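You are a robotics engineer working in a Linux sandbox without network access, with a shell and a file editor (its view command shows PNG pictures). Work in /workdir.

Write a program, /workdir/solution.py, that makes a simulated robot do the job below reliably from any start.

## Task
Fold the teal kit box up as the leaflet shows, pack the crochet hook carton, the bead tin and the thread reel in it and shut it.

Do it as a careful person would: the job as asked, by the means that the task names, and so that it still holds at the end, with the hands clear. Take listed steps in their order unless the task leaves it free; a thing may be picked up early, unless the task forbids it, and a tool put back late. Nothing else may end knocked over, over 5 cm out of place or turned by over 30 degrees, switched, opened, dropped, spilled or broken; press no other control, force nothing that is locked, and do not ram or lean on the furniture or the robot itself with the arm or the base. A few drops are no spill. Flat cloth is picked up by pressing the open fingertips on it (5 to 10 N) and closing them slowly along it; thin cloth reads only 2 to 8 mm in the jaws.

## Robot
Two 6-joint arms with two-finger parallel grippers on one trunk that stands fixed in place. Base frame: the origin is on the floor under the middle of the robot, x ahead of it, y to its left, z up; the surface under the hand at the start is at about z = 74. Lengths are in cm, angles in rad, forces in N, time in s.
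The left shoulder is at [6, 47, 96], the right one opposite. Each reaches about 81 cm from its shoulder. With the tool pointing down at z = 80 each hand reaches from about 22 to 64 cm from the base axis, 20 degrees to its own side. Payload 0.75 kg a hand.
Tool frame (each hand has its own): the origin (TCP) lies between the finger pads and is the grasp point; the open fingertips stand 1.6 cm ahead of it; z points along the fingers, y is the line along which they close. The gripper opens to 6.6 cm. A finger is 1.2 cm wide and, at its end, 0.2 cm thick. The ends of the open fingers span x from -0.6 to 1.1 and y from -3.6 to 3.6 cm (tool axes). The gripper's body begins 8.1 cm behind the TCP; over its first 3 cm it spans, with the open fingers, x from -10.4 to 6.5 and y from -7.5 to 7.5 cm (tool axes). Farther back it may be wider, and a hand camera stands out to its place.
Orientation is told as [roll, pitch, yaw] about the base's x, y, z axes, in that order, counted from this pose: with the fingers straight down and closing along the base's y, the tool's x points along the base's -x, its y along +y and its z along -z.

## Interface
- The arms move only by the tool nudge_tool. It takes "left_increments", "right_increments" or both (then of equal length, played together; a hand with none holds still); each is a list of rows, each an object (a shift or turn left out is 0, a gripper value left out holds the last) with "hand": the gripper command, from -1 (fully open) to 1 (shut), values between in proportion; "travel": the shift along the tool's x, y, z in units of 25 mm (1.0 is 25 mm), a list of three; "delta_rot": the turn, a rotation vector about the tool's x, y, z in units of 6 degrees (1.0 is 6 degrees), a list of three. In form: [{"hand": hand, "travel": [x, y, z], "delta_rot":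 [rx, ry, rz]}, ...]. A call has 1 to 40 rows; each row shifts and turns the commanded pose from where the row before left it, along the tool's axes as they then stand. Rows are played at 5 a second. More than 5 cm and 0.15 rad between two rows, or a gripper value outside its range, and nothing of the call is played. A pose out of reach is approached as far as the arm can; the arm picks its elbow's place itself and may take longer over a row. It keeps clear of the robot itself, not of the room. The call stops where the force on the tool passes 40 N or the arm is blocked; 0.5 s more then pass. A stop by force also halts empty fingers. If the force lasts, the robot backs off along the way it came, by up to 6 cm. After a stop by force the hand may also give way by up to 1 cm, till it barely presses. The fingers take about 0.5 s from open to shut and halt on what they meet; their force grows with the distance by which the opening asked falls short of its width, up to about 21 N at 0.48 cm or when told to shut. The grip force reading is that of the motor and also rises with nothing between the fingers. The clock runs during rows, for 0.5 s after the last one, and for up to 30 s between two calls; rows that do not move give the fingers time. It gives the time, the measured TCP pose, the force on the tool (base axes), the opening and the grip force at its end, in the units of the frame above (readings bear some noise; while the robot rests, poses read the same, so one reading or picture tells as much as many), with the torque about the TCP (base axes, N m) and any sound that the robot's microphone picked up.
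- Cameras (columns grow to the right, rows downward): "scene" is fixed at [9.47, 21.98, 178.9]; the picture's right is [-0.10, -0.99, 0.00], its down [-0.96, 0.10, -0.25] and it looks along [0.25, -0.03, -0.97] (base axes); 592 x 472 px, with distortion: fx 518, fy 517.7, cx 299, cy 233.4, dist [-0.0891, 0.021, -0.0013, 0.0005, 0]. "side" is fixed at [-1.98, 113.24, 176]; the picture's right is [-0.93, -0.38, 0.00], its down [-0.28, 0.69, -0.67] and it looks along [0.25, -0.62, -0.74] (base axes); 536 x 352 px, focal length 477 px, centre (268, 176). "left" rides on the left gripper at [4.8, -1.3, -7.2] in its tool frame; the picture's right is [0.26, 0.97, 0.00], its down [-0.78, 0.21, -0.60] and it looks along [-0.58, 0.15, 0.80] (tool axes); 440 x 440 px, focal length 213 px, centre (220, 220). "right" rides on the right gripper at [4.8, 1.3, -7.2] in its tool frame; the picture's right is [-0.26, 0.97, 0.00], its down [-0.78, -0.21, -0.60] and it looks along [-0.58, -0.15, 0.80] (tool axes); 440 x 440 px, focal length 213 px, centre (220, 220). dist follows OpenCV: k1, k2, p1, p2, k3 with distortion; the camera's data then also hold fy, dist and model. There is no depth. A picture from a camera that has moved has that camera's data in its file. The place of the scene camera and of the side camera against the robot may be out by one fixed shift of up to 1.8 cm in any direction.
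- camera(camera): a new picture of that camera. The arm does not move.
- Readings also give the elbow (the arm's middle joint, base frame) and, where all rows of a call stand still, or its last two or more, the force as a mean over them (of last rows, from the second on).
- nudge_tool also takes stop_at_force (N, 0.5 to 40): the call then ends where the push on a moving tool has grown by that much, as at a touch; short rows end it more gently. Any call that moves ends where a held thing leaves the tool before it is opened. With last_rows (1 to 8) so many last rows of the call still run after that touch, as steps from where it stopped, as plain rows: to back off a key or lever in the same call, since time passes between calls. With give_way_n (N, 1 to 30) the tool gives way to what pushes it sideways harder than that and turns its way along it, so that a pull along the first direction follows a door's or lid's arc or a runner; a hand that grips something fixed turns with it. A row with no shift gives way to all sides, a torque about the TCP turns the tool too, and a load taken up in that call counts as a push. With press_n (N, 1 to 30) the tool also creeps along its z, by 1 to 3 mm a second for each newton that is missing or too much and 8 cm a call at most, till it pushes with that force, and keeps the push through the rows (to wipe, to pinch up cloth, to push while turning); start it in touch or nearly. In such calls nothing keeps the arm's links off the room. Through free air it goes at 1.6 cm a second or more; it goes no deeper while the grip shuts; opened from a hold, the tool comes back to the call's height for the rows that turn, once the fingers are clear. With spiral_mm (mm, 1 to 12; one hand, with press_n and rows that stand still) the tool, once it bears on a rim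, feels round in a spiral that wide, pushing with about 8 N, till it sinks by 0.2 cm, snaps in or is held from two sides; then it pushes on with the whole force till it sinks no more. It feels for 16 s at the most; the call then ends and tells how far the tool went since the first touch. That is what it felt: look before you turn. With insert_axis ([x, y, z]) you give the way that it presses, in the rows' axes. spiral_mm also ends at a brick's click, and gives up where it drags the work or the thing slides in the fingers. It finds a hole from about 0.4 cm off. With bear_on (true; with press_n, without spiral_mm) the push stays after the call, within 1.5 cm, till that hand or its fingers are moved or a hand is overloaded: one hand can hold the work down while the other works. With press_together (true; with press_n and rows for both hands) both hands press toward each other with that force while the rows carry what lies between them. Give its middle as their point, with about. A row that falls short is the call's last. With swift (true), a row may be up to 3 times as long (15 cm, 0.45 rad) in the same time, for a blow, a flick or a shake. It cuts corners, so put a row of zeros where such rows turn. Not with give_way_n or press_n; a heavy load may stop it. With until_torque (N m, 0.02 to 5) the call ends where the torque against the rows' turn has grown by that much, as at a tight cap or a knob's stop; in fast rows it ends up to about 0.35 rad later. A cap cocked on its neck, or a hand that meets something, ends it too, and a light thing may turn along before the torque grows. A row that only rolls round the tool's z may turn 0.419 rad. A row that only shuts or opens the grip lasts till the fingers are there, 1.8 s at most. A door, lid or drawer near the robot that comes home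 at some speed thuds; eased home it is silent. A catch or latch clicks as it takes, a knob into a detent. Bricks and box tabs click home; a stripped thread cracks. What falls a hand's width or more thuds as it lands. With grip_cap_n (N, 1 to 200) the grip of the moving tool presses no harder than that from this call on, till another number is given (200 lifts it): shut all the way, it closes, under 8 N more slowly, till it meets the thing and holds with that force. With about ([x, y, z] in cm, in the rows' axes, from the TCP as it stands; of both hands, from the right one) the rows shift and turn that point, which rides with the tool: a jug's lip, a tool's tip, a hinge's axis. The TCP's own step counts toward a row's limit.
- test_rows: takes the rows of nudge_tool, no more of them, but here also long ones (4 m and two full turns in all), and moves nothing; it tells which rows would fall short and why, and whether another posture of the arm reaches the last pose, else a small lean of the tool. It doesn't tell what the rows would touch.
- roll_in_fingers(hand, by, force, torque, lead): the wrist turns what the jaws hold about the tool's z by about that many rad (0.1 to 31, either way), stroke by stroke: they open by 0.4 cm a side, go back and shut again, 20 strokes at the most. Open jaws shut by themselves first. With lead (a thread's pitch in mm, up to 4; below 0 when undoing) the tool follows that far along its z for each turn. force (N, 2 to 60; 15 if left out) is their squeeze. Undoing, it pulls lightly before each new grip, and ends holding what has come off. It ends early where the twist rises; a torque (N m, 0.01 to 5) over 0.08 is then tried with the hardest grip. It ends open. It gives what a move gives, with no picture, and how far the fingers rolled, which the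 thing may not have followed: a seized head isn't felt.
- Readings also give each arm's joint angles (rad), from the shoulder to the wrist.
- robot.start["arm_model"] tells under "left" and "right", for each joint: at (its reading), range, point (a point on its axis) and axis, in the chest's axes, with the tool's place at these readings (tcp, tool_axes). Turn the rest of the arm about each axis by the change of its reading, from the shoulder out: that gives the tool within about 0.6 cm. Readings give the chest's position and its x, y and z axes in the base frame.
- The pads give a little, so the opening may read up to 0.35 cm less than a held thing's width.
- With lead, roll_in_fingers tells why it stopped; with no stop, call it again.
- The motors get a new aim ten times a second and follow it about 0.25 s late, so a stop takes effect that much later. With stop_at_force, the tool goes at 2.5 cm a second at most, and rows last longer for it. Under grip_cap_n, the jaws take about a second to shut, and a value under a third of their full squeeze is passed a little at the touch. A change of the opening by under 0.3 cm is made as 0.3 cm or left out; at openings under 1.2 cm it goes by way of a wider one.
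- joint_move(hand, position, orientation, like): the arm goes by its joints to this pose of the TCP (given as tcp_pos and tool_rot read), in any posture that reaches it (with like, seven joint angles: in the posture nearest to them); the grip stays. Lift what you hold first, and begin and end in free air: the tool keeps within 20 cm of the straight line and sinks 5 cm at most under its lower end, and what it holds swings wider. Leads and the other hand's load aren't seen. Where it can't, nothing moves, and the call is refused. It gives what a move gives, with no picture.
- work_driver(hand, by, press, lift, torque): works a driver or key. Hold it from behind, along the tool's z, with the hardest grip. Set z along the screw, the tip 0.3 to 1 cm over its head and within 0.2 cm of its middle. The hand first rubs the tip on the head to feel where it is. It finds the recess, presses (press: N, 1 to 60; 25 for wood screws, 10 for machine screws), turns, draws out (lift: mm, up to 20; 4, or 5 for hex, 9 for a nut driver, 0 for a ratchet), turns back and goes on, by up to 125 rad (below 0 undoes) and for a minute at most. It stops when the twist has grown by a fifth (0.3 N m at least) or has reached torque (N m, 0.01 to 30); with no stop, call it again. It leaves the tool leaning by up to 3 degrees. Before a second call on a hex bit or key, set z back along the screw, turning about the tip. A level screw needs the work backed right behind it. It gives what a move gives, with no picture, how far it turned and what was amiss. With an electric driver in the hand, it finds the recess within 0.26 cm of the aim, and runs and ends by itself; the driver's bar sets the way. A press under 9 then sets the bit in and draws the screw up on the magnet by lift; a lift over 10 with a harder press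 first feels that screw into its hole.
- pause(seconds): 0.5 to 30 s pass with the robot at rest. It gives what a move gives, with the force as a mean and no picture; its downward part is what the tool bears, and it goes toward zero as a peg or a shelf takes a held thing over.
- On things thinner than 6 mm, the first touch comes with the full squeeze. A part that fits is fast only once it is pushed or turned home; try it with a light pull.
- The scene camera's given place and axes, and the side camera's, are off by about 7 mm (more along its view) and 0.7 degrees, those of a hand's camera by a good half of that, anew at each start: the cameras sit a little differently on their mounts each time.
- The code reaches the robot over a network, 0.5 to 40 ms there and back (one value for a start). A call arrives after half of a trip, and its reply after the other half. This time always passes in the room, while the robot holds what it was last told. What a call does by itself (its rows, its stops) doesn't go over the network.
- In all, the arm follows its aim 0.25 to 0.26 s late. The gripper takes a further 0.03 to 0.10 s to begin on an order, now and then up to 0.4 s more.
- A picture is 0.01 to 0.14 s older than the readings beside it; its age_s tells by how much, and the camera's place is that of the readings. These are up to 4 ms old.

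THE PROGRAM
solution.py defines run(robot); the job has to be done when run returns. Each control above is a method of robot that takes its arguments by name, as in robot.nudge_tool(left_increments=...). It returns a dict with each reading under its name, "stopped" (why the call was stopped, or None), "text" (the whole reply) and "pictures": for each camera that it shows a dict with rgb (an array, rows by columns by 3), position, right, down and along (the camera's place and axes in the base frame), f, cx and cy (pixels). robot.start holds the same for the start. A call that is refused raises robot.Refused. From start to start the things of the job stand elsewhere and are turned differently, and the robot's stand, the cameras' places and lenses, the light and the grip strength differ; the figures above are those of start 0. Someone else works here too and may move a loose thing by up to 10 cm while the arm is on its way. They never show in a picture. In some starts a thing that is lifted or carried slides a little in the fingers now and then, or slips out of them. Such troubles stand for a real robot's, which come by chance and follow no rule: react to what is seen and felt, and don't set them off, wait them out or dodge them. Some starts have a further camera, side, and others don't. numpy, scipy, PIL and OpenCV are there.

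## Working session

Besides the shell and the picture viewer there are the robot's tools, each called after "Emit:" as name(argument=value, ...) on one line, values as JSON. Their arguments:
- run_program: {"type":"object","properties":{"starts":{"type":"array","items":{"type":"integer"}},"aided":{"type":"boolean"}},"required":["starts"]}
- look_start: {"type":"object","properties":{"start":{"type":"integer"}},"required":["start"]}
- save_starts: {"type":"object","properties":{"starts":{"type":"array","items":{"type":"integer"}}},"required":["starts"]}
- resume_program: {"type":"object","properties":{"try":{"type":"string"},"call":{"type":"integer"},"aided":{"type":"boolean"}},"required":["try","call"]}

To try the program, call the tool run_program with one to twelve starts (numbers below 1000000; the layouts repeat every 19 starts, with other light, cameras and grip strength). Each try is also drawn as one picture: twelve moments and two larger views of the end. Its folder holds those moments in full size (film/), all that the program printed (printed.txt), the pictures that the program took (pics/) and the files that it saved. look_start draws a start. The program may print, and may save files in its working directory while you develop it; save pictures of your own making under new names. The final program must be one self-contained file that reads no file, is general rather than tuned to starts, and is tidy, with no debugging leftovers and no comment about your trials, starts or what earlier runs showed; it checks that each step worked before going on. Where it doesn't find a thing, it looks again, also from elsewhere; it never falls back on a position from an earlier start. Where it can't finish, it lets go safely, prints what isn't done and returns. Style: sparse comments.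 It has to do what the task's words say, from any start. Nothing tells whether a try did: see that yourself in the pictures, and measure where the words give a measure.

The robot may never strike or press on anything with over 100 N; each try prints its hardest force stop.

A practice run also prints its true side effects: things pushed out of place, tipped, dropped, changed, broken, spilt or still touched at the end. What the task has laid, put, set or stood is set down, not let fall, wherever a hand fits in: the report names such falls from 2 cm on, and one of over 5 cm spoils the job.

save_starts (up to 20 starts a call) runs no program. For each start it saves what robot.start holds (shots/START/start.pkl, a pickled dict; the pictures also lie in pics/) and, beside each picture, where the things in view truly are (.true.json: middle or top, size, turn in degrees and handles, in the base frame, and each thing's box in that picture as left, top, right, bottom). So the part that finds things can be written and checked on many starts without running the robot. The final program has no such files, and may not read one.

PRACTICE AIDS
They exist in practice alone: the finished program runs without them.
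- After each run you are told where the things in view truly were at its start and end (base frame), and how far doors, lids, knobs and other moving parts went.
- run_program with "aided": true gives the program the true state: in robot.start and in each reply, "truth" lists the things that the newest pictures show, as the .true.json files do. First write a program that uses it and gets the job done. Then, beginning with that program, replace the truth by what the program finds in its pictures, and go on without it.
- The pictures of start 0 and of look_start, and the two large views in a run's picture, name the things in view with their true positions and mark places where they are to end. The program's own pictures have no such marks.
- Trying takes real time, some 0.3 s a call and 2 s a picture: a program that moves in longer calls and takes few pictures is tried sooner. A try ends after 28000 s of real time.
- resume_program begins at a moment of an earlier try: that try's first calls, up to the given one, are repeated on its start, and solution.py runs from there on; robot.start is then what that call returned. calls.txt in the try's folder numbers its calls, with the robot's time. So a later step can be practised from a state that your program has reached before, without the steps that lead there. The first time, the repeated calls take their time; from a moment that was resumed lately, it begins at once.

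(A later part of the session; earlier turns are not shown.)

```bash
cd /workdir && cat src/e_hands.py src/f_bench.py
```

```text
# ---------------------------------------------------------------- moving the arms

def tool_axes(angles):
    return Rotation.from_euler('xyz', angles).as_matrix() @ np.diag([-1.0, 1, -1])


def pieces(start, end, step, turn):
    return int(np.ceil(max(1e-3, np.linalg.norm(end.p - start.p) / step, np.linalg.norm(end.force - start.force) / 4,
                           np.degrees(np.linalg.norm(turn_of(start.R.T @ end.R))) / turn) - 1e-6))


def blend(start, end, share):
    return Way(start.p + (end.p - start.p) * share, start.R @ turned(turn_of(start.R.T @ end.R) * share),
               start.gap if end.gap is None else end.gap, start.force + (end.force - start.force) * share)


def in_steps(starts, ways, step, turn):
    """Cuts the hands' ways into equally many short steps."""
    paths = {hand: [starts[hand]] for hand in ways}
    for k in range(max(map(len, ways.values()))):
        legs = {hand: (paths[hand][-1], way[min(k, len(way) - 1)]) for hand, way in ways.items()}
        n = max(pieces(*leg, step, turn) for leg in legs.values())
        for hand, leg in legs.items():
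            paths[hand] += [blend(*leg, (i + 1) / n) for i in range(n)]
    return {hand: path[1:] for hand, path in paths.items()}


def row(start, end):
    values = {'travel': (start.R.T @ (end.p - start.p) / 2.5).tolist(),
              'delta_rot': (np.degrees(turn_of(start.R.T @ end.R)) / 6).tolist()}
    return values if end.gap is None else {**values, 'hand': float(np.clip(1 - 2 * end.gap / OPEN, -1, 1))}


def raised(hand, way, height):
    """The waypoint lifted to a height over the table and drawn in to where the arm reaches."""
    p = vec(*way.p[:2], max(way.p[2], TABLE + height))
    while np.linalg.norm(p - TOOL * way.R[:, 2] - SHOULDER[hand]) > 58:
        p = p + .5 * unit((SHOULDER[hand] - p + TOOL * way.R[:, 2]) * FLAT)
    return Way(p, way.R, way.gap)


def swing(hand, start, end):
    """A straight way on which the wrist turns joint by joint, so never through a limit."""
    first, last = inverse(hand, start.p, start.R), inverse(hand, end.p, end.R)
    if first is None or last is None:
        raise Setback(f'a place is beyond the {hand} arm')
    n = int(np.abs(last - first).max() / .3) + 1
    return [Way(start.p + (end.p - start.p) * k / n, forward(hand, first + (last - first) * k / n)[1], end.gap)
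            for k in range(1, n + 1)]


def arm_balls(pose, elbow, hand):
    """Balls that cover an arm, as (centre, radius)."""
    gripper = [(.3, y, z, r) for y, z, r in ((-3.6, .3, 1.8), (0, 0, 2), (3.6, .3, 1.8), (-4, -3.5, 2.9), (0, -4, 3), (4, -3.5, 2.9),
                                           (-5.8, -8, 3.3), (0, -8.5, 5), (5.8, -8, 3.3), (0, -13, 5.2), (0, -17, 5.2))]
    balls = [(pose.p + pose.R @ ball[:3], ball[3]) for ball in gripper + [(-7.5, 0, -11.5, 4.5), (5, 0, -8, 3.2)]]
    links = np.vstack([np.linspace(pose.p - TOOL * pose.R[:, 2], elbow, 8), np.linspace(elbow, SHOULDER[hand], 6)])
    return balls + list(zip(links, np.linspace(5, 8, len(links))))


class Hands:
    """Moves the hands through true poses, allowing for the joints' offsets, friction and give."""

    def __init__(self, robot, tracker):
        self.robot, self.tracker, self.reading = robot, tracker, robot.start
        self.command, self.aim, self.load, self.lag = {}, {}, {}, {}
        self.pressing, self.clear, self.heard = {}, {}, ''
        for hand in SHOULDER:
            self.resync(hand)

    def read(self, hand):
        return Way(vec(*self.reading[hand + '_tcp_pos']), tool_axes(self.reading[hand + '_tool_rot']))

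    def joints(self, hand):
        return inverse(hand, *self.read(hand)[:2])

    def pose(self, hand):
        return Way(*forward(hand, self.joints(hand) + self.tracker.offsets(hand)))

    def tip(self, hand, y=0.0, x=.25):
        pose = self.pose(hand)
        return pose.p + pose.R @ vec(x, y, 1.6)

    def gap(self, hand):
        return self.reading[hand + '_finger_gap']

    def resync(self, hand):
        self.command[hand], self.aim[hand] = self.read(hand), self.pose(hand)
        self.load[hand], self.lag[hand] = self.joints(hand), np.zeros(6)

    def trim(self, hand):
        """Corrects the record of the command, which every stop upsets, by where the free hand has come to rest."""
        pose, aim, command = self.pose(hand), self.aim[hand], self.command[hand]
        self.command[hand] = Way(command.p + pose.p - aim.p, pose.R @ aim.R.T @ command.R)

    def commanded(self, hand, way):
        """The pose to command next so that the hand arrives at a waypoint."""
        q = inverse(hand, way.p, way.R)
        if q is None or q[1] > 1.23 or not .1 < q[4] < 2.2 or abs(q[5]) > 3.05:
            raise Setback(f'a place is beyond the {hand} arm')
        q = q - self.tracker.offsets(hand)
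        load = q + wind_up(hand, q, way.force)
        self.lag[hand] = np.clip(self.lag[hand] - 8 * wrap(load - self.load[hand]), *friction_band(q))
        self.load[hand] = load
        return Way(*forward(hand, load - self.lag[hand]), way.gap)

    def play(self, paths, options):
        """Plays the steps. Returns the number of the step at which the robot stopped, or None."""
        rows, owners, commands = {hand: [] for hand in paths}, [], dict(self.command)
        for k in range(len(next(iter(paths.values())))):
            aims = {hand: [self.commanded(hand, path[k])] for hand, path in paths.items()}
            for hand, steps in in_steps(commands, aims, 4.9, 8.3).items():
                rows[hand] += [row(a, b) for a, b in zip([commands[hand]] + steps, steps)]
                commands[hand] = steps[-1]._replace(gap=None)
            owners += [k] * len(steps)
        for first in range(0, len(owners), 40):
            calls = {hand + '_increments': its[first:first + 40] for hand, its in rows.items()}
            self.reading = self.robot.nudge_tool(**calls, **options)
            text = self.reading['text']
            self.heard += ' '.join(re.findall(r'heard: (.*)', text))
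            stop = re.search(r'stopped in row (\d+)', text) or re.search(r'out of reach.*?row (\d+)', text)
            if stop or self.reading['stopped']:
                overload = self.reading['stopped'] and 'left the tool' not in text
                for hand in SHOULDER if overload else paths:
                    self.resync(hand)
                return owners[min(first + int(stop[1] if stop else 1), len(owners)) - 1]
        self.command = commands
        self.aim.update({hand: path[-1]._replace(gap=None) for hand, path in paths.items()})
        return None

    def go(self, ways, step=2.0, turn=4.6, cap=None, tries=3):
        """Moves each hand along its way, and takes the way up again after a stop. Returns whether it got to the end."""
        options = {} if cap is None else {'grip_cap_n': cap}
        for hand, way in ways.items():
            self.pressing.pop(hand, None)
            if way[-1].force.any():
                self.pressing[hand] = way[-1]
        for _ in range(tries):
            slack = {hand: [way] for hand, way in self.pressing.items() if not self.aim[hand].force.any()}
            paths = in_steps(self.aim, {**slack, **ways}, step, turn)
            stop = self.play(paths, options)
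            if stop is None:
                return True
            ways, options = {hand: paths[hand][stop:] for hand in ways}, {}
        return False

    def move(self, hand, *way, **options):
        return self.go({hand: way}, **options)

    def approach(self, hand, *way, cap=None, tries=2):
        """Moves quickly through free air."""
        if not self.move(hand, *way, way[-1], step=4, turn=7.4, cap=cap, tries=tries):
            raise Setback(f'the {hand} arm was held up')
        self.trim(hand)

    def travel(self, hand, *way, height=8):
        """Goes to a way's start over the top of everything on the table, and then along it."""
        height = max(height, self.tracker.corners()[..., 2].max() + 4.5)
        start, end = raised(hand, self.aim[hand], height), raised(hand, way[0], height)
        self.approach(hand, start, *swing(hand, start, end), *way, cap=200)

    def park(self, hand, pose):
        if pieces(self.aim[hand], pose, 2.5, 8) > 1 or self.gap(hand) < OPEN - .5:
            self.travel(hand, pose, height=14)

    def stow(self, hand):
        p = SHOULDER[hand] * (0, .95, 0) + vec(29, 0, 98)
        self.park(hand, Way(p, leaning(hand, p, 0), OPEN))

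    def picture(self, camera):
        data = self.robot.camera(camera=camera)['pictures'][camera]
        picture = Picture(camera, data, self.joints(camera) if camera in SHOULDER else None)
        for hand in SHOULDER:
            if hand != camera:
                picture.hide(arm_balls(self.pose(hand), vec(*self.reading[hand + '_elbow']), hand))
            elif self.gap(hand) > OPEN - .5:
                picture.known *= self.clear.get(hand, 1)
        return picture


class Crease:
    """A fold line as one hand works on it. Places are (out, h): across the line and up from the table."""

    def __init__(self, hand, origin, outward, pitch=0, sign=None):
        self.hand, self.origin, self.outward, self.pitch = hand, origin, outward, pitch
        along = cross(UP, outward)
        self.along = along * np.sign(along @ (SHOULDER[hand] - origin))
        self.sign = sign or np.sign(cross(UP, origin - SHOULDER[hand]) @ outward)
        self.corner = .25 if not pitch else .8 if self.axes(0)[2, 0] < 0 else -.3

    def axes(self, roll):
        """Tool axes with the jaws across the line and the hand rolled inward."""
        body = cos(self.pitch) * (UP * cos(roll) - self.outward * sin(roll)) + sin(self.pitch) * self.along
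        return frame(-body, self.sign * (self.outward * cos(roll) + UP * sin(roll)))

    def middle(self, place, roll, gap=None, force=(0, 0), y=0.0):
        return tip_at(self.origin + self.outward * place[0] + UP * place[1], self.axes(roll), gap,
                      self.outward * force[0] + UP * force[1], self.sign * y, self.corner)

    def inner(self, place, roll, span, force=(0, 0), squeeze=0.0):
        return self.middle(place, roll, span - squeeze, force, -span / 2)

    def outer(self, place, roll, span):
        return self.middle(place, roll, span, y=span / 2)

    def tip(self, hands, side):
        """Where the inner (-1) or the outer (1) fingertip is."""
        offset = hands.tip(self.hand, side * self.sign * hands.gap(self.hand) / 2, self.corner) - self.origin
        return vec(offset @ self.outward, offset[2])

    def roll(self, hands):
        return np.degrees(np.arcsin(self.sign * hands.pose(self.hand).R[2, 1]))
# ---------------------------------------------------------------- finding and moving things on the bench

FOLDING_PLACE, PACKING_PLACE = vec(39.5, 19), vec(38.5, 0)
END = {-1: 'near', 1: 'far'}


def glide(box, goal):
    """The box's centre and turn along a slide that ends square at the goal."""
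    start = vec(box['x'], box['y'])
    return [(vec(*start + (goal - start) * k, TABLE), about(UP, box['yaw'] * (1 - k))) for k in np.linspace(0, 1, 7)]


def footprints(box, poses):
    """For each panel, its corners over the table in all of the box's poses."""
    return [np.vstack([points @ R.T + centre for centre, R in poses])[:, :2] for points in box.corners()]


def survey_poses(hand, box, count=7):
    """Poses that show the blank from many sides, the most upright one first."""
    random, poses = np.random.RandomState(1), []
    for _ in range(6000):
        tip = vec(*random.uniform((30, box['y'] - 24, TABLE + 9), (46, box['y'] + 22, TABLE + 16)))
        pose = tip_at(tip, leaning(hand, tip, *random.uniform((0, -170, -110), (50, 170, 110))), OPEN)
        sight = unit(box.point(0, 0) - pose.p - pose.R @ vec(4.8, 0, -7.2))
        in_view = sight @ pose.R @ vec(-.5, 0, .87) > .87 and sight[2] < -.5
        if in_view and 28 < (pose.p - 9 * pose.R[:, 2])[0] < 45 and margin(hand, [pose]) > .8:
            poses.append(pose)
            if len(poses) == 80:
                break
    if len(poses) < count:
        raise Failure(f'the {hand} hand cannot get a view of the blank')
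    joints = np.array([inverse(hand, pose.p, pose.R) for pose in poses]) * (2, 2, 2, 1, 1.5, .5)
    chosen = [int(np.argmin([pose.R[2, 2] + .1 * abs(q[5]) for pose, q in zip(poses, joints)]))]
    while len(chosen) < count:
        chosen.append(int(np.linalg.norm(joints[:, None] - joints[chosen], axis=2).min(1).argmax()))
    return [poses[k] for k in chosen]


def viewpoints(hand, spot, distance=18):
    for lean, spin, bearing in ((5, 0, 0), (20, 70, -40), (20, -70, 40), (25, 0, 0), (35, 60, 20), (35, -60, -20), (45, 0, 0)):
        R = leaning(hand, spot, lean, spin, bearing)
        pose = tip_at(spot - distance * R[:, 2], R, OPEN)
        if margin(hand, [pose]) > 0 and pose.p[0] > 25:
            yield pose


class Bench:
    """Keeps track of the box and the things, and moves them about."""

    def __init__(self, robot):
        self.box = Tracker()
        self.hands = Hands(robot, self.box)
        self.things = {}
        for hand in SHOULDER:
            data, pose = robot.start['pictures'][hand], self.hands.read(hand)
            axes = np.array([data['right'], data['down'], data['along']])
            self.box.mounts[hand] = pose.R.T @ (data['position'] - pose.p), axes @ pose.R

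    def stow_both(self):
        for hand in SHOULDER:
            self.hands.stow(hand)

    def calibrate(self):
        """Finds the flat blank and learns from many views of it how each arm and camera errs."""
        box, hands = self.box, self.hands
        self.stow_both()
        box.restart(FOLDING_PLACE)
        scene = hands.picture('scene')
        box.search(scene, range(-80, 81, 4))
        if not box.observe(scene):
            raise Setback('the flat blank cannot be seen')
        for hand in SHOULDER:
            pictures = []
            for pose in survey_poses(hand, box):
                hands.travel(hand, pose, height=14)
                pictures.append(hands.picture(hand))
            hands.stow(hand)
            box.fit_fingertips(hand, pictures)
            fingers = np.uint8(np.median([picture.known for picture in pictures], 0) < .5)
            hands.clear[hand] = np.float32(1 - fingers)
            for picture in pictures:
                picture.known *= hands.clear[hand]
            if sum(box.observe(picture) for picture in pictures) < len(pictures) - 1:
                raise Setback('the views of the blank do not agree')
        for camera in ('scene', *SHOULDER):
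            box.settle(camera)

    def watch(self, y=None):
        """Posts the right hand in front of the box, clear of the left, for its camera to look on."""
        point = vec(38, (self.box['y'] if y is None else y) - 35, TABLE + 16)
        poses = [tip_at(point, about(UP, 90) @ frame(vec(sin(lean), 0, -cos(lean)), vec(0, 1, 0)), OPEN) for lean in (50, 40, 30)]
        self.hands.park('right', next((pose for pose in poses if margin('right', [pose]) > 0), poses[-1]))

    def look(self, *hands):
        """Measures the box with the scene camera and these hands' cameras, from where they are."""
        pictures = [self.hands.picture(camera) for camera in ('scene', *hands)]
        if self.box.observe(*pictures):
            return True
        self.box.doubt()
        return self.box.observe(*pictures)

    def inspect(self, hand, u, v, *others, folds=()):
        """Measures the box from over (u, v) till the folds are known; looks for it afresh if it has moved."""
        box = self.box
        for _ in range(2):
            for pose in list(viewpoints(hand, box.point(u, v, 2)))[:3]:
                self.hands.travel(hand, pose)
                if self.look(hand, *others) and all(box.spread(name) < 4.5 for name in folds):
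                    return
            self.stow_both()
            box.search(self.hands.picture('scene'), range(-40, 41, 4))
            self.look()
        raise Setback('the box does not look as it should')

    def check(self, hands, u, v, *folds):
        """Measures the box after it was handled, and moves the first of the hands for that only if need be."""
        self.box.jostle()
        if not self.look(*hands) or any(self.box.spread(name) > 4 for name in folds):
            self.inspect(hands[0], u, v, *hands[1:], folds=folds)

    def let_up(self, hand, by=8):
        touch = self.hands.aim[hand]._replace(force=np.zeros(3))
        self.hands.move(hand, touch, shifted(touch, by * UP))

    def drag_blank(self, goal):
        """Draws the flat blank to a place under both fingertips."""
        box, hands = self.box, self.hands
        point = box.point(-1, 4, CARD)
        touch = tip_at(point, leaning('left', point, 12), OPEN)
        pressing = touch._replace(force=-14 * UP)
        hands.travel('left', shifted(touch, 1.2 * UP))
        hands.move('left', touch, pressing, shifted(pressing, vec(*goal, TABLE) - box.point(0, 0)), step=1)
        self.let_up('left')
        for name, value in zip('xy', goal):
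            box.expect(name, value, 3)
        box.loosen('yaw', 6)
        self.check(('left', 'right'), 0, 0)

    def slide_box(self, goal, within=.8):
        """Takes the box by a standing side, slides it to a place and squares it."""
        box, hands = self.box, self.hands
        end = -1 if box['near side'] > 60 else 1
        for _ in range(4):
            if np.linalg.norm((box['x'], box['y']) - goal) < within and abs(box['yaw']) < 3 * within:
                return
            self.watch(min(box['y'], goal[1]))

            def way(pitch):
                return [Crease('left', centre + R @ vec(8.6 * end, 4, 0), R @ vec(end, 0, 0), pitch, sign).middle((0, 3.5), 0)
                        for centre, R in glide(box, goal)]

            sign = Crease('left', box.point(8.6 * end, 4), box.direction(end, 0)).sign
            path = way(next((pitch for pitch in (0, 10, 20) if margin('left', way(pitch)) > 0), 30))
            pinch = shifted(path[0], box.direction(4.4 * end * cos(box[END[end] + ' side']), 0, -.2))
            hands.travel('left', shifted(pinch, 3.7 * UP)._replace(gap=4))
            hands.move('left', pinch)
            hands.move('left', pinch._replace(gap=0))
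            hands.move('left', *path, step=1.5, turn=3.5)
            free = path[-1]._replace(gap=OPEN)
            hands.move('left', free, free, free, shifted(free, 6 * UP))
            for name, value, spread in (('x', goal[0], 1.5), ('y', goal[1], 1.5), ('yaw', 0, 5)):
                box.expect(name, value, spread)
            box.loosen(END[end] + ' side', 3)
            self.check(('left', 'right'), 0, 3)
        raise Setback('the box does not slide to its place')

    def note_things(self, picture, names=KINDS, misfit=.3):
        """Takes down where a picture shows the things. Returns the names of those it shows."""
        shown = set()
        for name in names:
            before = self.things[name].xy if name in self.things else PACKING_PLACE
            seen = [(m + np.linalg.norm(spot.xy - before) / 150, spot)
                    for m, spot in sightings(name, picture, self.box.eye(picture)) if m < misfit]
            if seen:
                self.things[name] = min(seen, key=lambda sighting: sighting[0])[1]
                shown.add(name)
        return shown

    def find_things(self, names=KINDS):
        """Looks over the table, from more places if need be, till all the things named are seen."""
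        self.stow_both()
        missing = set(names) - self.note_things(self.hands.picture('scene'), names, .35)
        for hand, x, y in (('right', 42, -12), ('right', 50, -24), ('right', 34, -26), ('right', 38, 2), ('left', 46, 8)):
            for pose in list(viewpoints(hand, vec(x, y, TABLE), 24))[:bool(missing)]:
                self.hands.stow('left' if hand == 'right' else 'right')
                self.hands.travel(hand, pose, height=16)
                missing -= self.note_things(self.hands.picture(hand), missing)
        if missing:
            raise Setback(f'the {" and the ".join(missing)} cannot be seen')

    def look_closely(self, hand, name):
        for attempt in range(2):
            for pose in list(viewpoints(hand, vec(*self.things[name].xy, TABLE + 1), 12))[:3]:
                before = self.things[name].xy
                self.hands.travel(hand, pose)
                if self.note_things(self.hands.picture(hand), [name], .2):
                    if np.linalg.norm(self.things[name].xy - before) < 4:
                        return
                    break
            else:
                self.find_things([name])
        raise Setback(f'the {name} cannot be seen from close by')

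    def others(self, name):
        return [(other, spot) for other, spot in self.things.items() if other != name]

    def carry(self, hand, name, there, in_box=False):
        """Takes a thing where it is seen to be and sets it down at a spot."""
        hands, width = self.hands, KINDS[name].width
        self.look_closely(hand, name)
        here = self.things[name]
        score, taking, setting = grips(hand, name, here, there, self.others(name), in_box)
        if score < -2.5:
            raise Setback(f'the {hand} hand cannot take the {name}')
        over = 7.2 if self.box['near side'] > 20 and (in_box or here.xy[1] > self.box['y'] - 15) else 3.5
        grasp = tip_at(vec(*here.xy, TABLE + .55), taking, min(OPEN, width + 2))
        hands.travel(hand, shifted(grasp, 3 * UP))
        hands.move(hand, grasp, step=1)
        hands.move(hand, grasp._replace(gap=0), cap=12)
        grasp = grasp._replace(gap=None)
        put = tip_at(vec(*there.xy, hands.tip(hand)[2] + CARD * in_box - .1), setting)
        lifted, above = shifted(grasp, over * UP), shifted(put, over * UP)
        held = abs(hands.gap(hand) - width + .1) < .45
        held = held and hands.move(hand, lifted, *swing(hand, lifted, above), *[shifted(put, 2.5 * UP)] * 2, turn=7, tries=1)
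        if held and hands.gap(hand) > width - .7:
            hands.trim(hand)
            hands.move(hand, put, step=.8)
            self.things[name] = there
        else:
            held = False
        end = hands.aim[hand]._replace(gap=min(OPEN, max(hands.gap(hand), width) + 1))
        hands.move(hand, end, cap=200)
        hands.move(hand, shifted(end, max(0, TABLE + 9 - end.p[2]) * UP), step=1.5)
        if not held:
            raise Setback(f'the {name} did not stay in the grip')

    def free_spot(self, name, areas, cost):
        """The cheapest spot on the table that is clear of the areas and of the other things."""
        plan = Plan()
        distances, options = plan.distances(areas), []
        for xy in Plan((33, -30), (57, 0), 1).xy.reshape(-1, 2):
            for heading in (0, 90) if name == 'carton' else (0,):
                points = spine(name, Spot(xy, heading))
                on_table = (points > (32.5, -30.5)).all() and (points[:, 0] < np.where(points[:, 1] < -9, 57, 52)).all()
                space = min([distances[tuple(plan.cells(points).T)].min() - KINDS[name].width / 2 - 1]
                            + [room(points, *other) - KINDS[name].width / 2 - 3 for other in self.others(name)])
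                if on_table:
                    options.append((cost(xy) - 30 * min(space - .5, 0), space, Spot(xy, heading)))
        _, space, spot = min(options, key=lambda option: option[0])
        return spot if space > -.5 else None

    def clear_way(self, goal):
        """Sets aside what lies where the box is to slide and where the hands are to fold its front."""
        box, plan = self.box, Plan()
        now = footprints(box, glide(box, goal)[:1])
        areas = [*footprints(box, glide(box, goal)),
                 PACKING_PLACE + np.array([(-9, -20), (9, -20), (9, 20), (-9, 20)]),
                 PACKING_PLACE + np.array([(1.5, -32), (7.5, -32), (7.5, 0), (1.5, 0)])]
        distances = plan.distances(areas)
        self.find_things()
        for _ in range(8):
            in_way = [name for name in ('carton', 'tin', 'reel') if self.reach('right', self.things[name].xy) > 65
                      or distances[tuple(plan.cells(spine(name, self.things[name])).T)].min() < KINDS[name].width / 2 + .3]
            if not in_way:
                return
            for name in in_way:
                here = self.things[name].xy
                if self.reach('right', here) > 65:
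                    hand, spot = 'left', self.free_spot(name, now, lambda xy: max(self.reach(h, xy) for h in SHOULDER))
                else:
                    hand, spot = 'right', self.free_spot(name, areas, lambda xy: np.linalg.norm(xy - here))
                if spot:
                    self.hands.stow('left' if hand == 'right' else 'right')
                    self.carry(hand, name, spot)
                    break
        raise Setback('there is no room to set the things aside')

    @staticmethod
    def reach(hand, xy):
        return np.linalg.norm(xy - SHOULDER[hand][:2])
```

```bash
cd /workdir && cat src/g_fold.py
```

```text
# ---------------------------------------------------------------- folding

# A point of the crease, the way the flap lies from it, its length, and how far inside a finger may stand.
Flap = namedtuple('Flap', 'u v outward length depth')
FLAPS = {'near side': Flap(-8.6, 1, (-1, 0), 5.4, 4.3), 'far side': Flap(8.6, 2, (1, 0), 5.4, 4.3),
         'near wing': Flap(-8.25, 23.5, (-1, 0), 4.75, 3.8), 'far wing': Flap(8.25, 23.5, (1, 0), 4.75, 3.8),
         'inner': Flap(-2, -14.1, (0, -1), 5.5, 4.3), 'flap': Flap(0, 30.1, (0, 1), 4.65, 3.8)}


def on_front(wall, bend, along, off=0.0, facing=0.0):
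    """A place on the inner wall, seen from the front crease, for given angles of the front and the inner wall."""
    slope = wall + bend
    return (vec(0, .075) + 5.41 * polar(wall) + .49 * polar(wall + bend / 2) + along * polar(slope)
            + .075 * polar(slope - 90) - off * polar(max(slope, facing)))


def on_lid(wall, lid, along, off=0.0, flap=0.0, down=0.0):
    """A place (v, h) on the lid or, down from its end, on its flap."""
    return (vec(8.45, .075) + 5.4 * polar(wall) + along * polar(wall + lid) + off * polar(wall + lid - 90)
            + down * polar(wall + lid + flap))


class Folder(Bench):
    """Creases the card. It springs back by about 40 %, so every fold is overbent and then measured."""

    def angle(self, name):
        return self.box[name] + (self.box['top'] if name == 'inner' else 0)

    def crease(self, name):
        flap = FLAPS[name]

        def reach(crease):
            return margin('left', [crease.inner((-d, 0), roll, span) for d, span in ((.5, OPEN), (4.5, 1))
                                   for roll in (-3, 20, 30, 38, 45)])

        creases = [Crease('left', self.box.point(flap.u, flap.v), self.box.direction(*flap.outward), pitch)
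                   for pitch in (0, 10, 15, 20, 25, 30, 35)]
        return next((crease for crease in creases if reach(crease) > 0), max(creases, key=reach))

    def land(self, crease, depth, roll, over, force):
        """Stands the inner fingertip on the card, depth inside the crease. Returns where it is aimed."""
        hands, place = self.hands, vec(-depth, CARD)
        hands.travel('left', crease.inner(place + (0, over + 1.5), roll, OPEN), crease.inner(place + (0, over), roll, OPEN))
        touch = place + (0, .2 * (roll < 0))
        hands.move('left', crease.inner(touch + (0, .5), roll, OPEN), crease.inner(touch, roll, OPEN),
                   crease.inner(touch, roll, OPEN, force), step=1)
        return place

    def skim(self, crease, place, roll, force):
        """Rolls the hand till the outer fingertip, which stood on the table, only just clears it."""
        hands = self.hands
        table = max(crease.tip(hands, 1)[1], crease.tip(hands, -1)[1] - .25)
        roll += max(0, -2 - crease.roll(hands))
        for n in range(10):
            clearance = crease.tip(hands, 1)[1] - table
            if n and .008 < clearance < .05:
                break
            roll += .4 if clearance <= .008 else -max(.25, 6 * clearance)
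            hands.move('left', crease.inner(place, roll, OPEN, force))
        return roll

    def squeeze(self, crease, place, roll, force, least, cap):
        hands = self.hands
        while hands.gap('left') > least + .3:
            gap = max(least, hands.gap('left') - 1.5)
            spans = np.linspace(hands.gap('left'), gap, 5)[1:]
            hands.move('left', *[crease.inner(place, roll, span, force) for span in spans], cap=cap)
            if hands.gap('left') > gap + .3:
                break

    def let_spring(self, crease, place, roll, force):
        gap = self.hands.gap('left')
        way = [crease.inner(place, roll + (2 - roll) * k * k, min(OPEN, gap + (OPEN - gap) * 1.3 * k), force * (1 - k))
               for k in np.linspace(0, 1, 10)[1:]]
        self.hands.move('left', *way, crease.inner(place + (0, 7), 2, OPEN), step=3, turn=7.4, cap=200)

    def lever_up(self, name):
        """Takes the flap between a fingertip inside the crease and one at its edge, and rolls the hand inward."""
        hands, flap, crease, rest = self.hands, FLAPS[name], self.crease(name), max(0, self.angle(name))
        flat, force = rest < 10, vec(0, -17)
        depth = min(OPEN - flap.length * cos(rest) - (.55 if rest < 30 else .7), flap.depth)
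        roll = -3 if flat else .5
        place = self.land(crease, depth, roll, flap.length * sin(rest) + 1.2, force)
        if flat:
            roll = self.skim(crease, place, roll, force)
        if rest < 20:
            span, force = flap.length * cos(rest) + depth, force - (1, 0)
            hands.move('left', *[crease.inner(place, roll, s, force, s - span + .8) for s in ((OPEN + span) / 2, span)], cap=7)
        else:
            self.squeeze(crease, place, roll, force, depth + .4, 8)
        gap = hands.gap('left')
        edge_on = gap > depth + 1.2
        rolls = roll + vec(1.5, 3.5, 6, 9, 12, 16, 20, 25, 30, 35, 40, 45) if flat else np.linspace(roll, 45, 10)[1:]
        way = [crease.inner(place, r, gap if edge_on else depth * cos(r) + .4, force * (1 - r / 150), edge_on) for r in rolls]
        hands.move('left', *way, turn=7, cap=7 if edge_on else 12)
        if not flat:
            self.squeeze(crease, place, rolls[-1], .7 * force, .3, 7 if edge_on else 14)
        self.let_spring(crease, place, rolls[-1], .7 * force)

    def overbend(self, name, gap):
        """Presses a standing flap nearly flat onto the inner finger and holds it there."""
        flap, crease, force = FLAPS[name], self.crease(name), vec(0, -16)
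        depth = min(flap.depth, OPEN - flap.length * cos(self.angle(name)) - .95)
        place = self.land(crease, depth, 1, 6.2, force)
        way = [crease.inner(place, roll, depth * cos(roll) + .4, force) for roll in np.linspace(1, 42, 10)]
        way += [crease.inner(place, 42, span, .8 * force) for span in [*np.linspace(way[-1].gap, gap, 5)] + [gap] * 8]
        self.hands.move('left', *way, turn=7)
        self.let_spring(crease, place, 42, .5 * force)

    def fold_flap(self, name, least, gap=1.6):
        """Works a flap up till it rests at the least angle or more."""
        box, flap = self.box, FLAPS[name]
        self.watch()
        self.check(('left', 'right'), .6 * flap.u, flap.v)
        for _ in range(16):
            rest = self.angle(name)
            if rest >= least:
                return
            if flap.depth + flap.length * cos(rest) < OPEN - .45:
                self.overbend(name, gap)
                gap = max(gap - .25, .6)
                for ear in (ear for ear in FOLDS if PANELS[ear].parent == name):
                    box.expect(ear, box[ear] - 10, 12)
                box.expect(name, box[name] + 6, 12)
            else:
                self.lever_up(name)
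                box.expect(name, box[name] + 15, 25)
            self.check(('left', 'right'), .6 * flap.u, flap.v, name)
        raise Setback(f'the {name} does not stay up')

    def hold_down(self, u, v, lean, spin=0, bearing=0):
        point = self.box.point(u, v, CARD)
        touch = tip_at(point, leaning('left', point, lean, spin, bearing), 0, x=0)
        self.hands.travel('left', shifted(touch, 1.2 * UP))
        self.hands.move('left', touch, touch._replace(force=-18 * UP), step=.7)

    def twist_ear(self, end):
        """Pinches a front ear from above and turns it in, as far as the wrist allows."""
        box, hands, side, name = self.box, self.hands, END[end] + ' side', END[end] + ' front ear'
        outward, ahead, hinge = box.direction(end, 0), box.direction(0, -1), box.point(8.6 * end, -8.3, .08)

        def pose(wall, fold, flip, lean, gap=None):
            upward, inward = outward * cos(wall) + UP * sin(wall), UP * cos(wall) - outward * sin(wall)
            along = ahead * cos(fold) + inward * sin(fold)
            point = hinge + 3.5 * upward + 3.8 * along
            slant = np.tan(np.radians(lean)) * (along @ unit((SHOULDER['right'] - point) * FLAT))
            return tip_at(point, frame(-upward - slant * along, flip * cross(upward, along)), gap)

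        def turn(last, *grip):
            # lifted at first, so that the ear's lower edge passes over the front wall's
            return [shifted(pose(85, fold, *grip), np.interp(fold, (30, 90), (.6, 0)) * UP) for fold in np.linspace(box[name], last, 14)]

        def ease(plan):
            way = turn(*plan)
            joints = [inverse('right', p, R) for p, R, *_ in way]
            if margin('right', way) < -1.2 or np.abs(np.diff([q[5] for q in joints])).max() > 2:
                return -99
            return plan[0] / 30 + min(0, margin('right', way)) - .01 * plan[2] - .01 * max(abs(q[5]) for q in joints)

        last, *grip = max(((last, flip, lean) for last in (162, 90) for flip in (1, -1) for lean in (0, 10, 20)), key=ease)
        astride, way, rest = pose(box[side], box[name], *grip, 4), turn(last, *grip), .58 * last - 6
        hands.travel('right', shifted(astride, 3.5 * UP))
        hands.move('right', astride)
        hands.move('right', astride._replace(gap=0))
        if hands.move('right', way[0], *way, *way[-1:] * 6, turn=7.4, tries=1):
            hands.move('right', *[pose(86, fold, *grip) for fold in np.linspace(last, rest + 7, 5)], pose(86, rest, *grip, 2.5), turn=7.4)
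        free = hands.aim['right']._replace(gap=3)
        hands.move('right', free, free, shifted(free, 5 * UP), shifted(free, 9 * UP)._replace(gap=OPEN), step=3)

    def fold_front_ears(self):
        box, hands = self.box, self.hands
        for end in (-1, 1):
            name = END[end] + ' front ear'
            for _ in range(5):
                if box[name] > 76:
                    break
                if 'left' not in hands.pressing:
                    self.watch()
                    self.hold_down(0, 21, 20)
                    box.loosen(name, 6)
                    self.check(('right',), 0, -8, name)
                self.twist_ear(end)
                box.loosen(END[end] + ' side', 5)
                box.expect(name, 65, 35)
                self.check(('right',), 4 * end, -8, name)
            else:
                raise Setback(f'the {name} does not stay in')
        self.watch()
        self.let_up('left')

    def roll_front_over(self):
        """One finger raises the front wall while the other bends the inner wall over the ears and down."""
        box, hands = self.box, self.hands
        crease, bend = Crease('right', box.point(4.5, -8.45), box.direction(0, -1)), self.angle('inner')

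        def under(wall, bend, roll, span, back=0):
            out, h = on_front(wall, bend, 5.25, 1.7, 113 + roll)
            return crease.inner((out + .15 + back, max(h, .35)), roll, span)

        def astride(wall, bend, low):
            place = on_front(wall, bend, 3.55) + (.15, .2)
            across = vec(.1 + low * cos(wall), low) - place
            return crease.inner(place, np.degrees(np.arctan2(across[1], across[0])), np.hypot(*across))

        rising = [(box['front'], bend, -40, 0), (7, bend + 14, -40, 0), (14, bend + 22, -40, 0), (27, bend + 25, -42, 1.5),
                  (40, bend + 28, -45, 4), (55, bend + 30, -48, 4.6), (68, 63, -50, 4.8), (74, 67, -46, 4.8)]
        start = under(*rising[0], 1.5)
        hands.travel('right', shifted(start, 2 * UP), start)
        hands.move('right', *[under(wall, max(bend, min(more, 67)), *rest) for wall, more, *rest in rising if wall >= box['front']],
                   astride(80, max(bend, 78), 4.2), step=.7)
        hands.move('right', astride(82, 95, 4), astride(83, 110, 3.9), astride(84, 125, 3.7), step=.7)
        hands.move('right', astride(86, 138, 3.2), astride(88, 150, 2.7), crease.outer((.15, 2), 0, 1.9), step=.7)
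        hands.move('right', *[crease.outer((.1, 2), 0, span) for span in (1.4, .9, .6, .6)])
        hands.move('right', *[hands.aim['right']._replace(gap=0)] * 3, cap=12)

    def press_home(self):
        """Presses the top of the front wall down till the tabs click into their slots."""
        box, hands = self.box, self.hands
        fingers = unit(box.direction(.84, -.27, -1))
        top = tip_at(box.point(-5.5, -8.1, 5.85), frame(fingers, cross(fingers, box.direction(0, 1))), 0)
        touch = hands.aim['left']._replace(force=np.zeros(3))
        up, near = shifted(touch, box.direction(-5, 2, 7)), shifted(top, box.direction(-2, 3, 3))
        hands.move('left', touch, up, *swing('left', up, near), shifted(top, 2 * UP), *[shifted(top, 1.3 * UP)] * 2, turn=7.4)
        hands.trim('left')
        hands.move('left', top, step=.5)
        for force in (10, 16, 22, 27):
            if 'click' in hands.heard or not hands.move('left', top._replace(force=-force * UP), tries=1):
                break
        hands.move('left', top, shifted(top, 1.5 * UP), shifted(top, box.direction(-5, 7, 3)))

    def fold_front(self):
        box, hands = self.box, self.hands
        self.slide_box(PACKING_PLACE, 1.5)
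        self.watch()
        self.hold_down(-2, 6, 30, 180, -38)
        box.loosen('inner', 3)
        self.check(('right',), 0, -12)
        hands.heard = ''
        self.roll_front_over()
        self.press_home()
        pinch = hands.aim['right']._replace(gap=3)
        hands.move('right', pinch, pinch, pinch, shifted(pinch, 7 * UP), cap=200)
        hands.stow('left')
        walls = [END[end] + part for end in END for part in (' side', ' front ear')]
        if 'click' in hands.heard:
            for name, value in (('front', 90), ('top', 93), ('inner', 87), *((name, 90) for name in walls)):
                box.expect(name, value, 1)
            box.jostle(1, 3)
            return self.inspect('right', 0, 0)
        for name, value, spread in (('front', 40, 25), ('top', 10, 10), ('inner', 65, 25), *((name, box[name], 8) for name in walls)):
            box.expect(name, value, spread)
        box.jostle(1, 3)
        self.watch()
        self.inspect('left', 0, -5, 'right', folds=['front'])
        raise Setback('the inner wall has not locked')

    def from_outside(self):
        return frame(self.box.direction(0, sin(58), -cos(58)), self.box.direction(-1, 0))

    def bear_on_front(self):
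        """Leans on the top of the front wall with the flanks of the right fingers."""
        box, R = self.box, self.from_outside()
        touch = Way(box.point(0, -8.2, 5.55) - R @ vec(1.35, 0, .2), R, 4)
        self.hands.travel('right', shifted(touch, box.direction(0, -.7, 2)))
        self.hands.move('right', shifted(touch, box.direction(0, -.7)), touch._replace(force=box.direction(0, 5, -14)), step=.5)

    def leave_front(self):
        touch = self.hands.aim['right']._replace(force=np.zeros(3))
        self.hands.move('right', touch, shifted(touch, .8 * UP), shifted(touch, self.box.direction(0, -4.5, 1.5)))

    def sweep_ear(self, end):
        """Pushes a back ear round with the shut fingers."""
        box, hands = self.box, self.hands
        R = leaning('left', box.point(6 * end, 8), 12)

        def at(fold, h=3.2):
            return tip_at(box.point(end * (8.6 - 4 * sin(fold)), 8.22 + 4 * cos(fold), h), R, 0)

        first = box[END[end] + ' back ear'] - 28
        hands.travel('left', at(first, 7))
        hands.move('left', *map(at, np.linspace(first, 147, 12)), *[at(147)] * 10, *map(at, np.linspace(147, 65, 5)), at(65, 8))

    def fold_back_ears(self):
        box = self.box
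        self.hands.stow('left')
        self.bear_on_front()
        box.jostle()
        for end in END:
            box.loosen(END[end] + ' back ear', 6)
        self.inspect('left', 0, 9)
        for end in (1, -1):
            name = END[end] + ' back ear'
            for _ in range(4):
                if box[name] > 80:
                    break
                self.sweep_ear(end)
                box.jostle()
                box.expect(name, 65, 35)
                self.inspect('left', 4 * end, 9, folds=[name])
            else:
                raise Setback(f'the {name} does not stay in')
        self.leave_front()

    def crease_back(self):
        """Raises the lid by its flap so that the back wall keeps a bend."""
        box, hands = self.box, self.hands
        hands.stow('left')
        self.bear_on_front()
        box.jostle()
        self.inspect('left', 0, 22)
        crease = Crease('left', box.point(0, 0), box.direction(0, 1), 20)

        def at(wall, gap=None):
            return crease.middle(on_lid(wall, 0, 16.25, 0, box['flap'], 2.6), min(.8 * wall, 42), gap)

        hands.travel('left', shifted(at(0, 3.5), 4 * UP))
        hands.move('left', at(0))
        hands.move('left', at(0, 0), cap=14)
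        hands.move('left', *map(at, np.linspace(0, 65, 8)), *[at(65)] * 6, *map(at, np.linspace(65, 20, 4)))
        hands.move('left', at(20, 4), at(20, 4), shifted(at(20, 4), 6 * UP), cap=200)
        self.leave_front()
        box.jostle()
        box.expect('back', 15, 10)
        box.expect('lid', 2, 6)
        box.loosen('flap', 5)
        self.watch()
        self.inspect('left', 0, 20, 'right', folds=['back'])

    def bring_lid_over(self):
        """Gets under the lid and carries it over till its wings have entered the box."""
        box = self.box
        crease = Crease('left', box.point(0, 0), box.direction(0, 1))

        def behind(wall, lid, along, lean=55):
            return crease.middle(on_lid(wall, lid, along, .2), -lean, 0)

        self.hands.travel('left', behind(5, 0, 21, 42))
        self.hands.move('left', behind(5, 0, 17, 42), behind(10, 0, 15.3, 44), behind(25, 0, 15.3, 48), behind(40, 8, 15),
                        behind(52, 18, 14.5), behind(65, 28, 13), behind(75, 32, 11.5), behind(84, 36, 10.5),
                        behind(90, 43, 9.6), behind(90, 50, 9.3), behind(90, 57, 8.9), step=1.2)

    def tuck_flap(self):
        """Lowers the lid while the right fingertips steer its flap in behind the front wall."""
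        box, hands = self.box, self.hands
        crease = Crease('left', box.point(0, 0), box.direction(0, 1))

        def lid_at(lid):
            return crease.middle((1, 5.55 + 7.45 * cos(lid) / sin(lid)), -55, 0)

        def flap_at(lid, flap, down=2.9):
            v, h = on_lid(90, lid, 16.25, 0, flap, down)
            return tip_at(box.point(0, v - .15, h), self.from_outside(), 4, x=-.3)

        hands.move('left', lid_at(60), lid_at(63), step=.5)
        self.leave_front()
        hands.move('right', flap_at(68, 25, 5.5))
        hands.move('left', lid_at(68), step=.5)
        box.jostle(1, 2)
        for name, value, spread in (('back', 90, 1), ('lid', 66, 4), ('flap', 81, 5)):
            box.expect(name, value, spread)
        self.look('right')
        hands.move('right', *[flap_at(68, flap) for flap in (50, 70, 90, 112)], step=.7)
        hands.go({'left': [lid_at(lid) for lid in (71, 74, 77, 80)],
                  'right': [flap_at(71, 112), flap_at(74, 112, 2.8), flap_at(77, 110, 2.4), flap_at(80, 106, 1.8)]})
        hands.move('right', flap_at(80, 20, 3), flap_at(70, 10, 7))
        hands.move('left', lid_at(85), lid_at(90), step=.5)
        hands.move('left', lid_at(80), shifted(lid_at(80), box.direction(0, 4, 9)))

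    def shut(self):
        box = self.box
        self.hands.stow('left')
        self.bear_on_front()
        box.jostle()
        self.inspect('left', 0, 15)
        self.bring_lid_over()
        self.tuck_flap()
        self.hands.stow('left')
        box.jostle(1, 2)
        for name, value, spread in (('back', 89, 2), ('lid', 85, 15), ('flap', 88, 3)):
            box.expect(name, value, spread)
        self.watch()
        self.check(('right',), 0, -4, 'lid')
```

```bash
cd /workdir && cat src/h_job.py mock.py
```

```text
# ---------------------------------------------------------------- the job

PACKED = {'tin': (-3.8, -1.9), 'reel': (3.8, -2.1), 'carton': (0, 4)}


class Job(Folder):
    def make_room(self):
        self.clear_way(FOLDING_PLACE)

    def fold_first_side(self):
        if self.crease('near side').pitch > 10 and self.box['near side'] < 10:
            self.watch()
            self.drag_blank(FOLDING_PLACE + (1, 0))
        self.fold_flap('near side' if self.box.point(-8.6, 1)[0] > 30 else 'far side', 86)

    def fold_second_side(self):
        self.slide_box(FOLDING_PLACE, 1.5)
        self.fold_flap(min('near side', 'far side', key=self.angle), 86)

    def crease_inner_wall(self):
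        self.slide_box(FOLDING_PLACE, 2.5)
        self.fold_flap('inner', 20)

    def bring_to_right_hand(self):
        self.clear_way(PACKING_PLACE)
        self.slide_box(PACKING_PLACE)

    def fold_wings(self):
        self.slide_box(PACKING_PLACE, 1.8)
        for name in ('near wing', 'far wing'):
            self.fold_flap(name, 86, 1.3)

    def fold_lid_flap(self):
        self.fold_flap('flap', 76, 1.6)

    def pack(self):
        box = self.box
        self.hands.stow('left')
        for name, place in PACKED.items():
            for _ in range(4):
                goal = Spot(box.point(*place)[:2], box['yaw'])
                if np.linalg.norm(self.things[name].xy - goal.xy) < .8:
                    break
                self.carry('right', name, goal, in_box=True)
                self.look_closely('right', name)

    STEPS = (('find the blank', Bench.calibrate), ('make room', make_room), ('fold one side', fold_first_side),
             ('fold the other side', fold_second_side), ('crease the inner wall', crease_inner_wall),
             ('move the box', bring_to_right_hand), ('fold the front ears', Folder.fold_front_ears),
             ('lock the front wall', Folder.fold_front), ('fold the back ears', Folder.fold_back_ears),
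             ('fold the wings', fold_wings), ('fold the flap', fold_lid_flap), ('raise the back wall', Folder.crease_back),
             ('pack the things', pack), ('shut the lid', Folder.shut))

    def let_go(self):
        """Opens both hands where they are and lifts them clear."""
        hands = self.hands
        hands.pressing.clear()
        for hand in SHOULDER:
            try:
                here = hands.pose(hand)._replace(gap=min(OPEN, hands.gap(hand) + 1.5))
                hands.move(hand, here, here, raised(hand, here, 10), cap=200)
            except (Setback, hands.robot.Refused):
                hands.resync(hand)

    def attempt(self, step):
        for tries_left in (2, 1, 0):
            try:
                return step(self)
            except (Setback, self.hands.robot.Refused) as trouble:
                if not tries_left:
                    raise Failure(trouble)
                self.let_go()

    def work(self, first=0):
        for n, (_, step) in list(enumerate(self.STEPS))[first:]:
            try:
                self.attempt(step)
            except Failure as trouble:
                print(f'Stopped, as {trouble}. Not done: {", ".join(name for name, _ in self.STEPS[n:])}.')
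                self.let_go()
                break
        try:
            self.stow_both()
        except (Setback, self.hands.robot.Refused) as trouble:
            print(f'The hands are not stowed: {trouble}.')


def run(robot):
    Job(robot).work()
"""Kinematic dry run of solution.py: perfect arms, folds follow a script. python3 mock.py START.."""
import sys,runpy,pickle,numpy as np,data
from scipy.spatial import cKDTree
from dry import hull,BODY
from xlib import R_of,rpy_of,rv2R,A,SH
S={-d['run']:d for d in data.shots() if d['cam']=='scene'}
for k in map(int,sys.argv[1:]):
    g=runpy.run_path('solution.py')['run'].__globals__; s=S[k]['s']; T=S[k]['T']
    g['friction_band']=lambda q:(np.zeros(6),np.zeros(6)); g['wind_up']=lambda *a:np.zeros(6)
    class M:
        class Refused(Exception): pass
        def __init__(m):
            m.start=dict(S[k]['r']); m.p={a:(np.array(m.start[a+'_tcp_pos']),R_of(m.start[a+'_tool_rot'])) for a in SH}; m.g={a:6.6 for a in SH}; m.t=0; m.block=0; m.times={}
        def nudge_tool(m,left_increments=None,right_increments=None,**kw):
            rows={'left':left_increments,'right':right_increments}; n=max(len(v or []) for v in rows.values()); dm=zm=99; xm=-99
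            assert not(left_increments and right_increments) or len(left_increments)==len(right_increments)
            for i in range(n):
                for a,v in rows.items():
                    if not v: continue
                    r=v[i]; p,R=m.p[a]; m.p[a]=(p+R@A(*r['travel'])*2.5,R@rv2R(A(*r['delta_rot'])*np.radians(6)))
                    if 'hand' in r: m.g[a]=max((1-r['hand'])*3.3,m.block)
                H={a:hull(a,*m.p[a],m.g[a]) for a in SH}
                if np.linalg.norm(m.p['left'][0]-m.p['right'][0])<40: dm=min(dm,cKDTree(H['left']).query(H['right'],distance_upper_bound=8)[0].min())
                zm=min(zm,min((BODY[a]@m.p[a][1].T+m.p[a][0])[:,2].min() for a in SH)-74)
                h=H['left']; h=h[np.abs(h[:,1]-s['y']-7)<23]
                if len(h): xm=max(xm,(h[:,0]-.27*(h[:,2]-74)).max()-LEAF)
            m.t+=n*.2+.5; sp=g['SPY']
            if dm<3.3: print('[%d %s clear %.1f]'%(sp.n,sp.tag,dm),end='')
            if zm<.6: print('[%d %s low %.1f]'%(sp.n,sp.tag,zm),end='')
            if xm>0: print('[%d %s leaflet %.1f]'%(sp.n,sp.tag,xm),end='')
            r=dict(stopped=None,text='time_s',heard='')
            for a in SH: r.update({a+'_tcp_pos':list(m.p[a][0]),a+'_tool_rot':list(rpy_of(m.p[a][1])),a+'_finger_gap':m.g[a],a+'_gripper_force':0,a+'_elbow':[10,0,130],a+'_contact_force':[0,0,0]})
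            return r
        def camera(m,camera): return dict(pictures={camera:S[k]['r']['pictures'][camera]},text='')
        def pause(m,seconds): return m.nudge_tool([{'travel':[0,0,0],'delta_rot':[0,0,0]}])
    LEAF=max(55,(np.vstack([p.outline for p in g['PANELS'].values()])@rv2R([0,0,np.radians(s['yaw'])])[:2,:2].T)[:,0].max()+s['x']+2)
    m=M(); Tr=g['Tracker']; B=g['Bench']; F=g['Folder']
    def search(t,*a):
        for n in ('x','y','yaw'): t.expect(n,s[n],.1)
    def observe(t,*a):
        for n in g['FOLDS']: t.expect(n,t[n],.1)
        return True
    g['Hands'].trim=lambda *a:0
    Tr.search=search; Tr.observe=observe; Tr.fit_fingertips=lambda *a:0
    def note(b,p,names=g['KINDS'],*a):
        for n,mm in (('tin','bead tin'),('reel','thread reel'),('carton','crochet hook carton')): b.things.setdefault(n,g['Spot'](A(*T[mm]['centre'][:2]),T[mm]['yaw']))
        return set(names)
    B.note_things=note
    def wrap(c,name,before=None,after=None):
        f=getattr(c,name)
        def w(self,*a,**kw):
            before and before(self,*a); r=f(self,*a,**kw); after and after(self,*a); return r
        setattr(c,name,w)
    wrap(B,'carry',lambda b,h,n,*a:setattr(m,'block',g['KINDS'][n].width-.1),lambda b,*a:setattr(m,'block',0))
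    wrap(F,'lever_up',after=lambda b,n:b.box.expect(n,b.box[n]+(8 if b.box[n]<25 else 25),1))
    wrap(F,'overbend',after=lambda b,n,*a:b.box.expect(n,78,1))
    F.skim=lambda b,c,p,r,f:-1.3
    wrap(F,'press_home',after=lambda b,*a:setattr(b.hands,'heard','click'))
    wrap(g['Job'],'attempt',after=lambda b,st:m.times.update({st.__name__:round(m.t)}))
    print('== start',k); g['run'](m)
```

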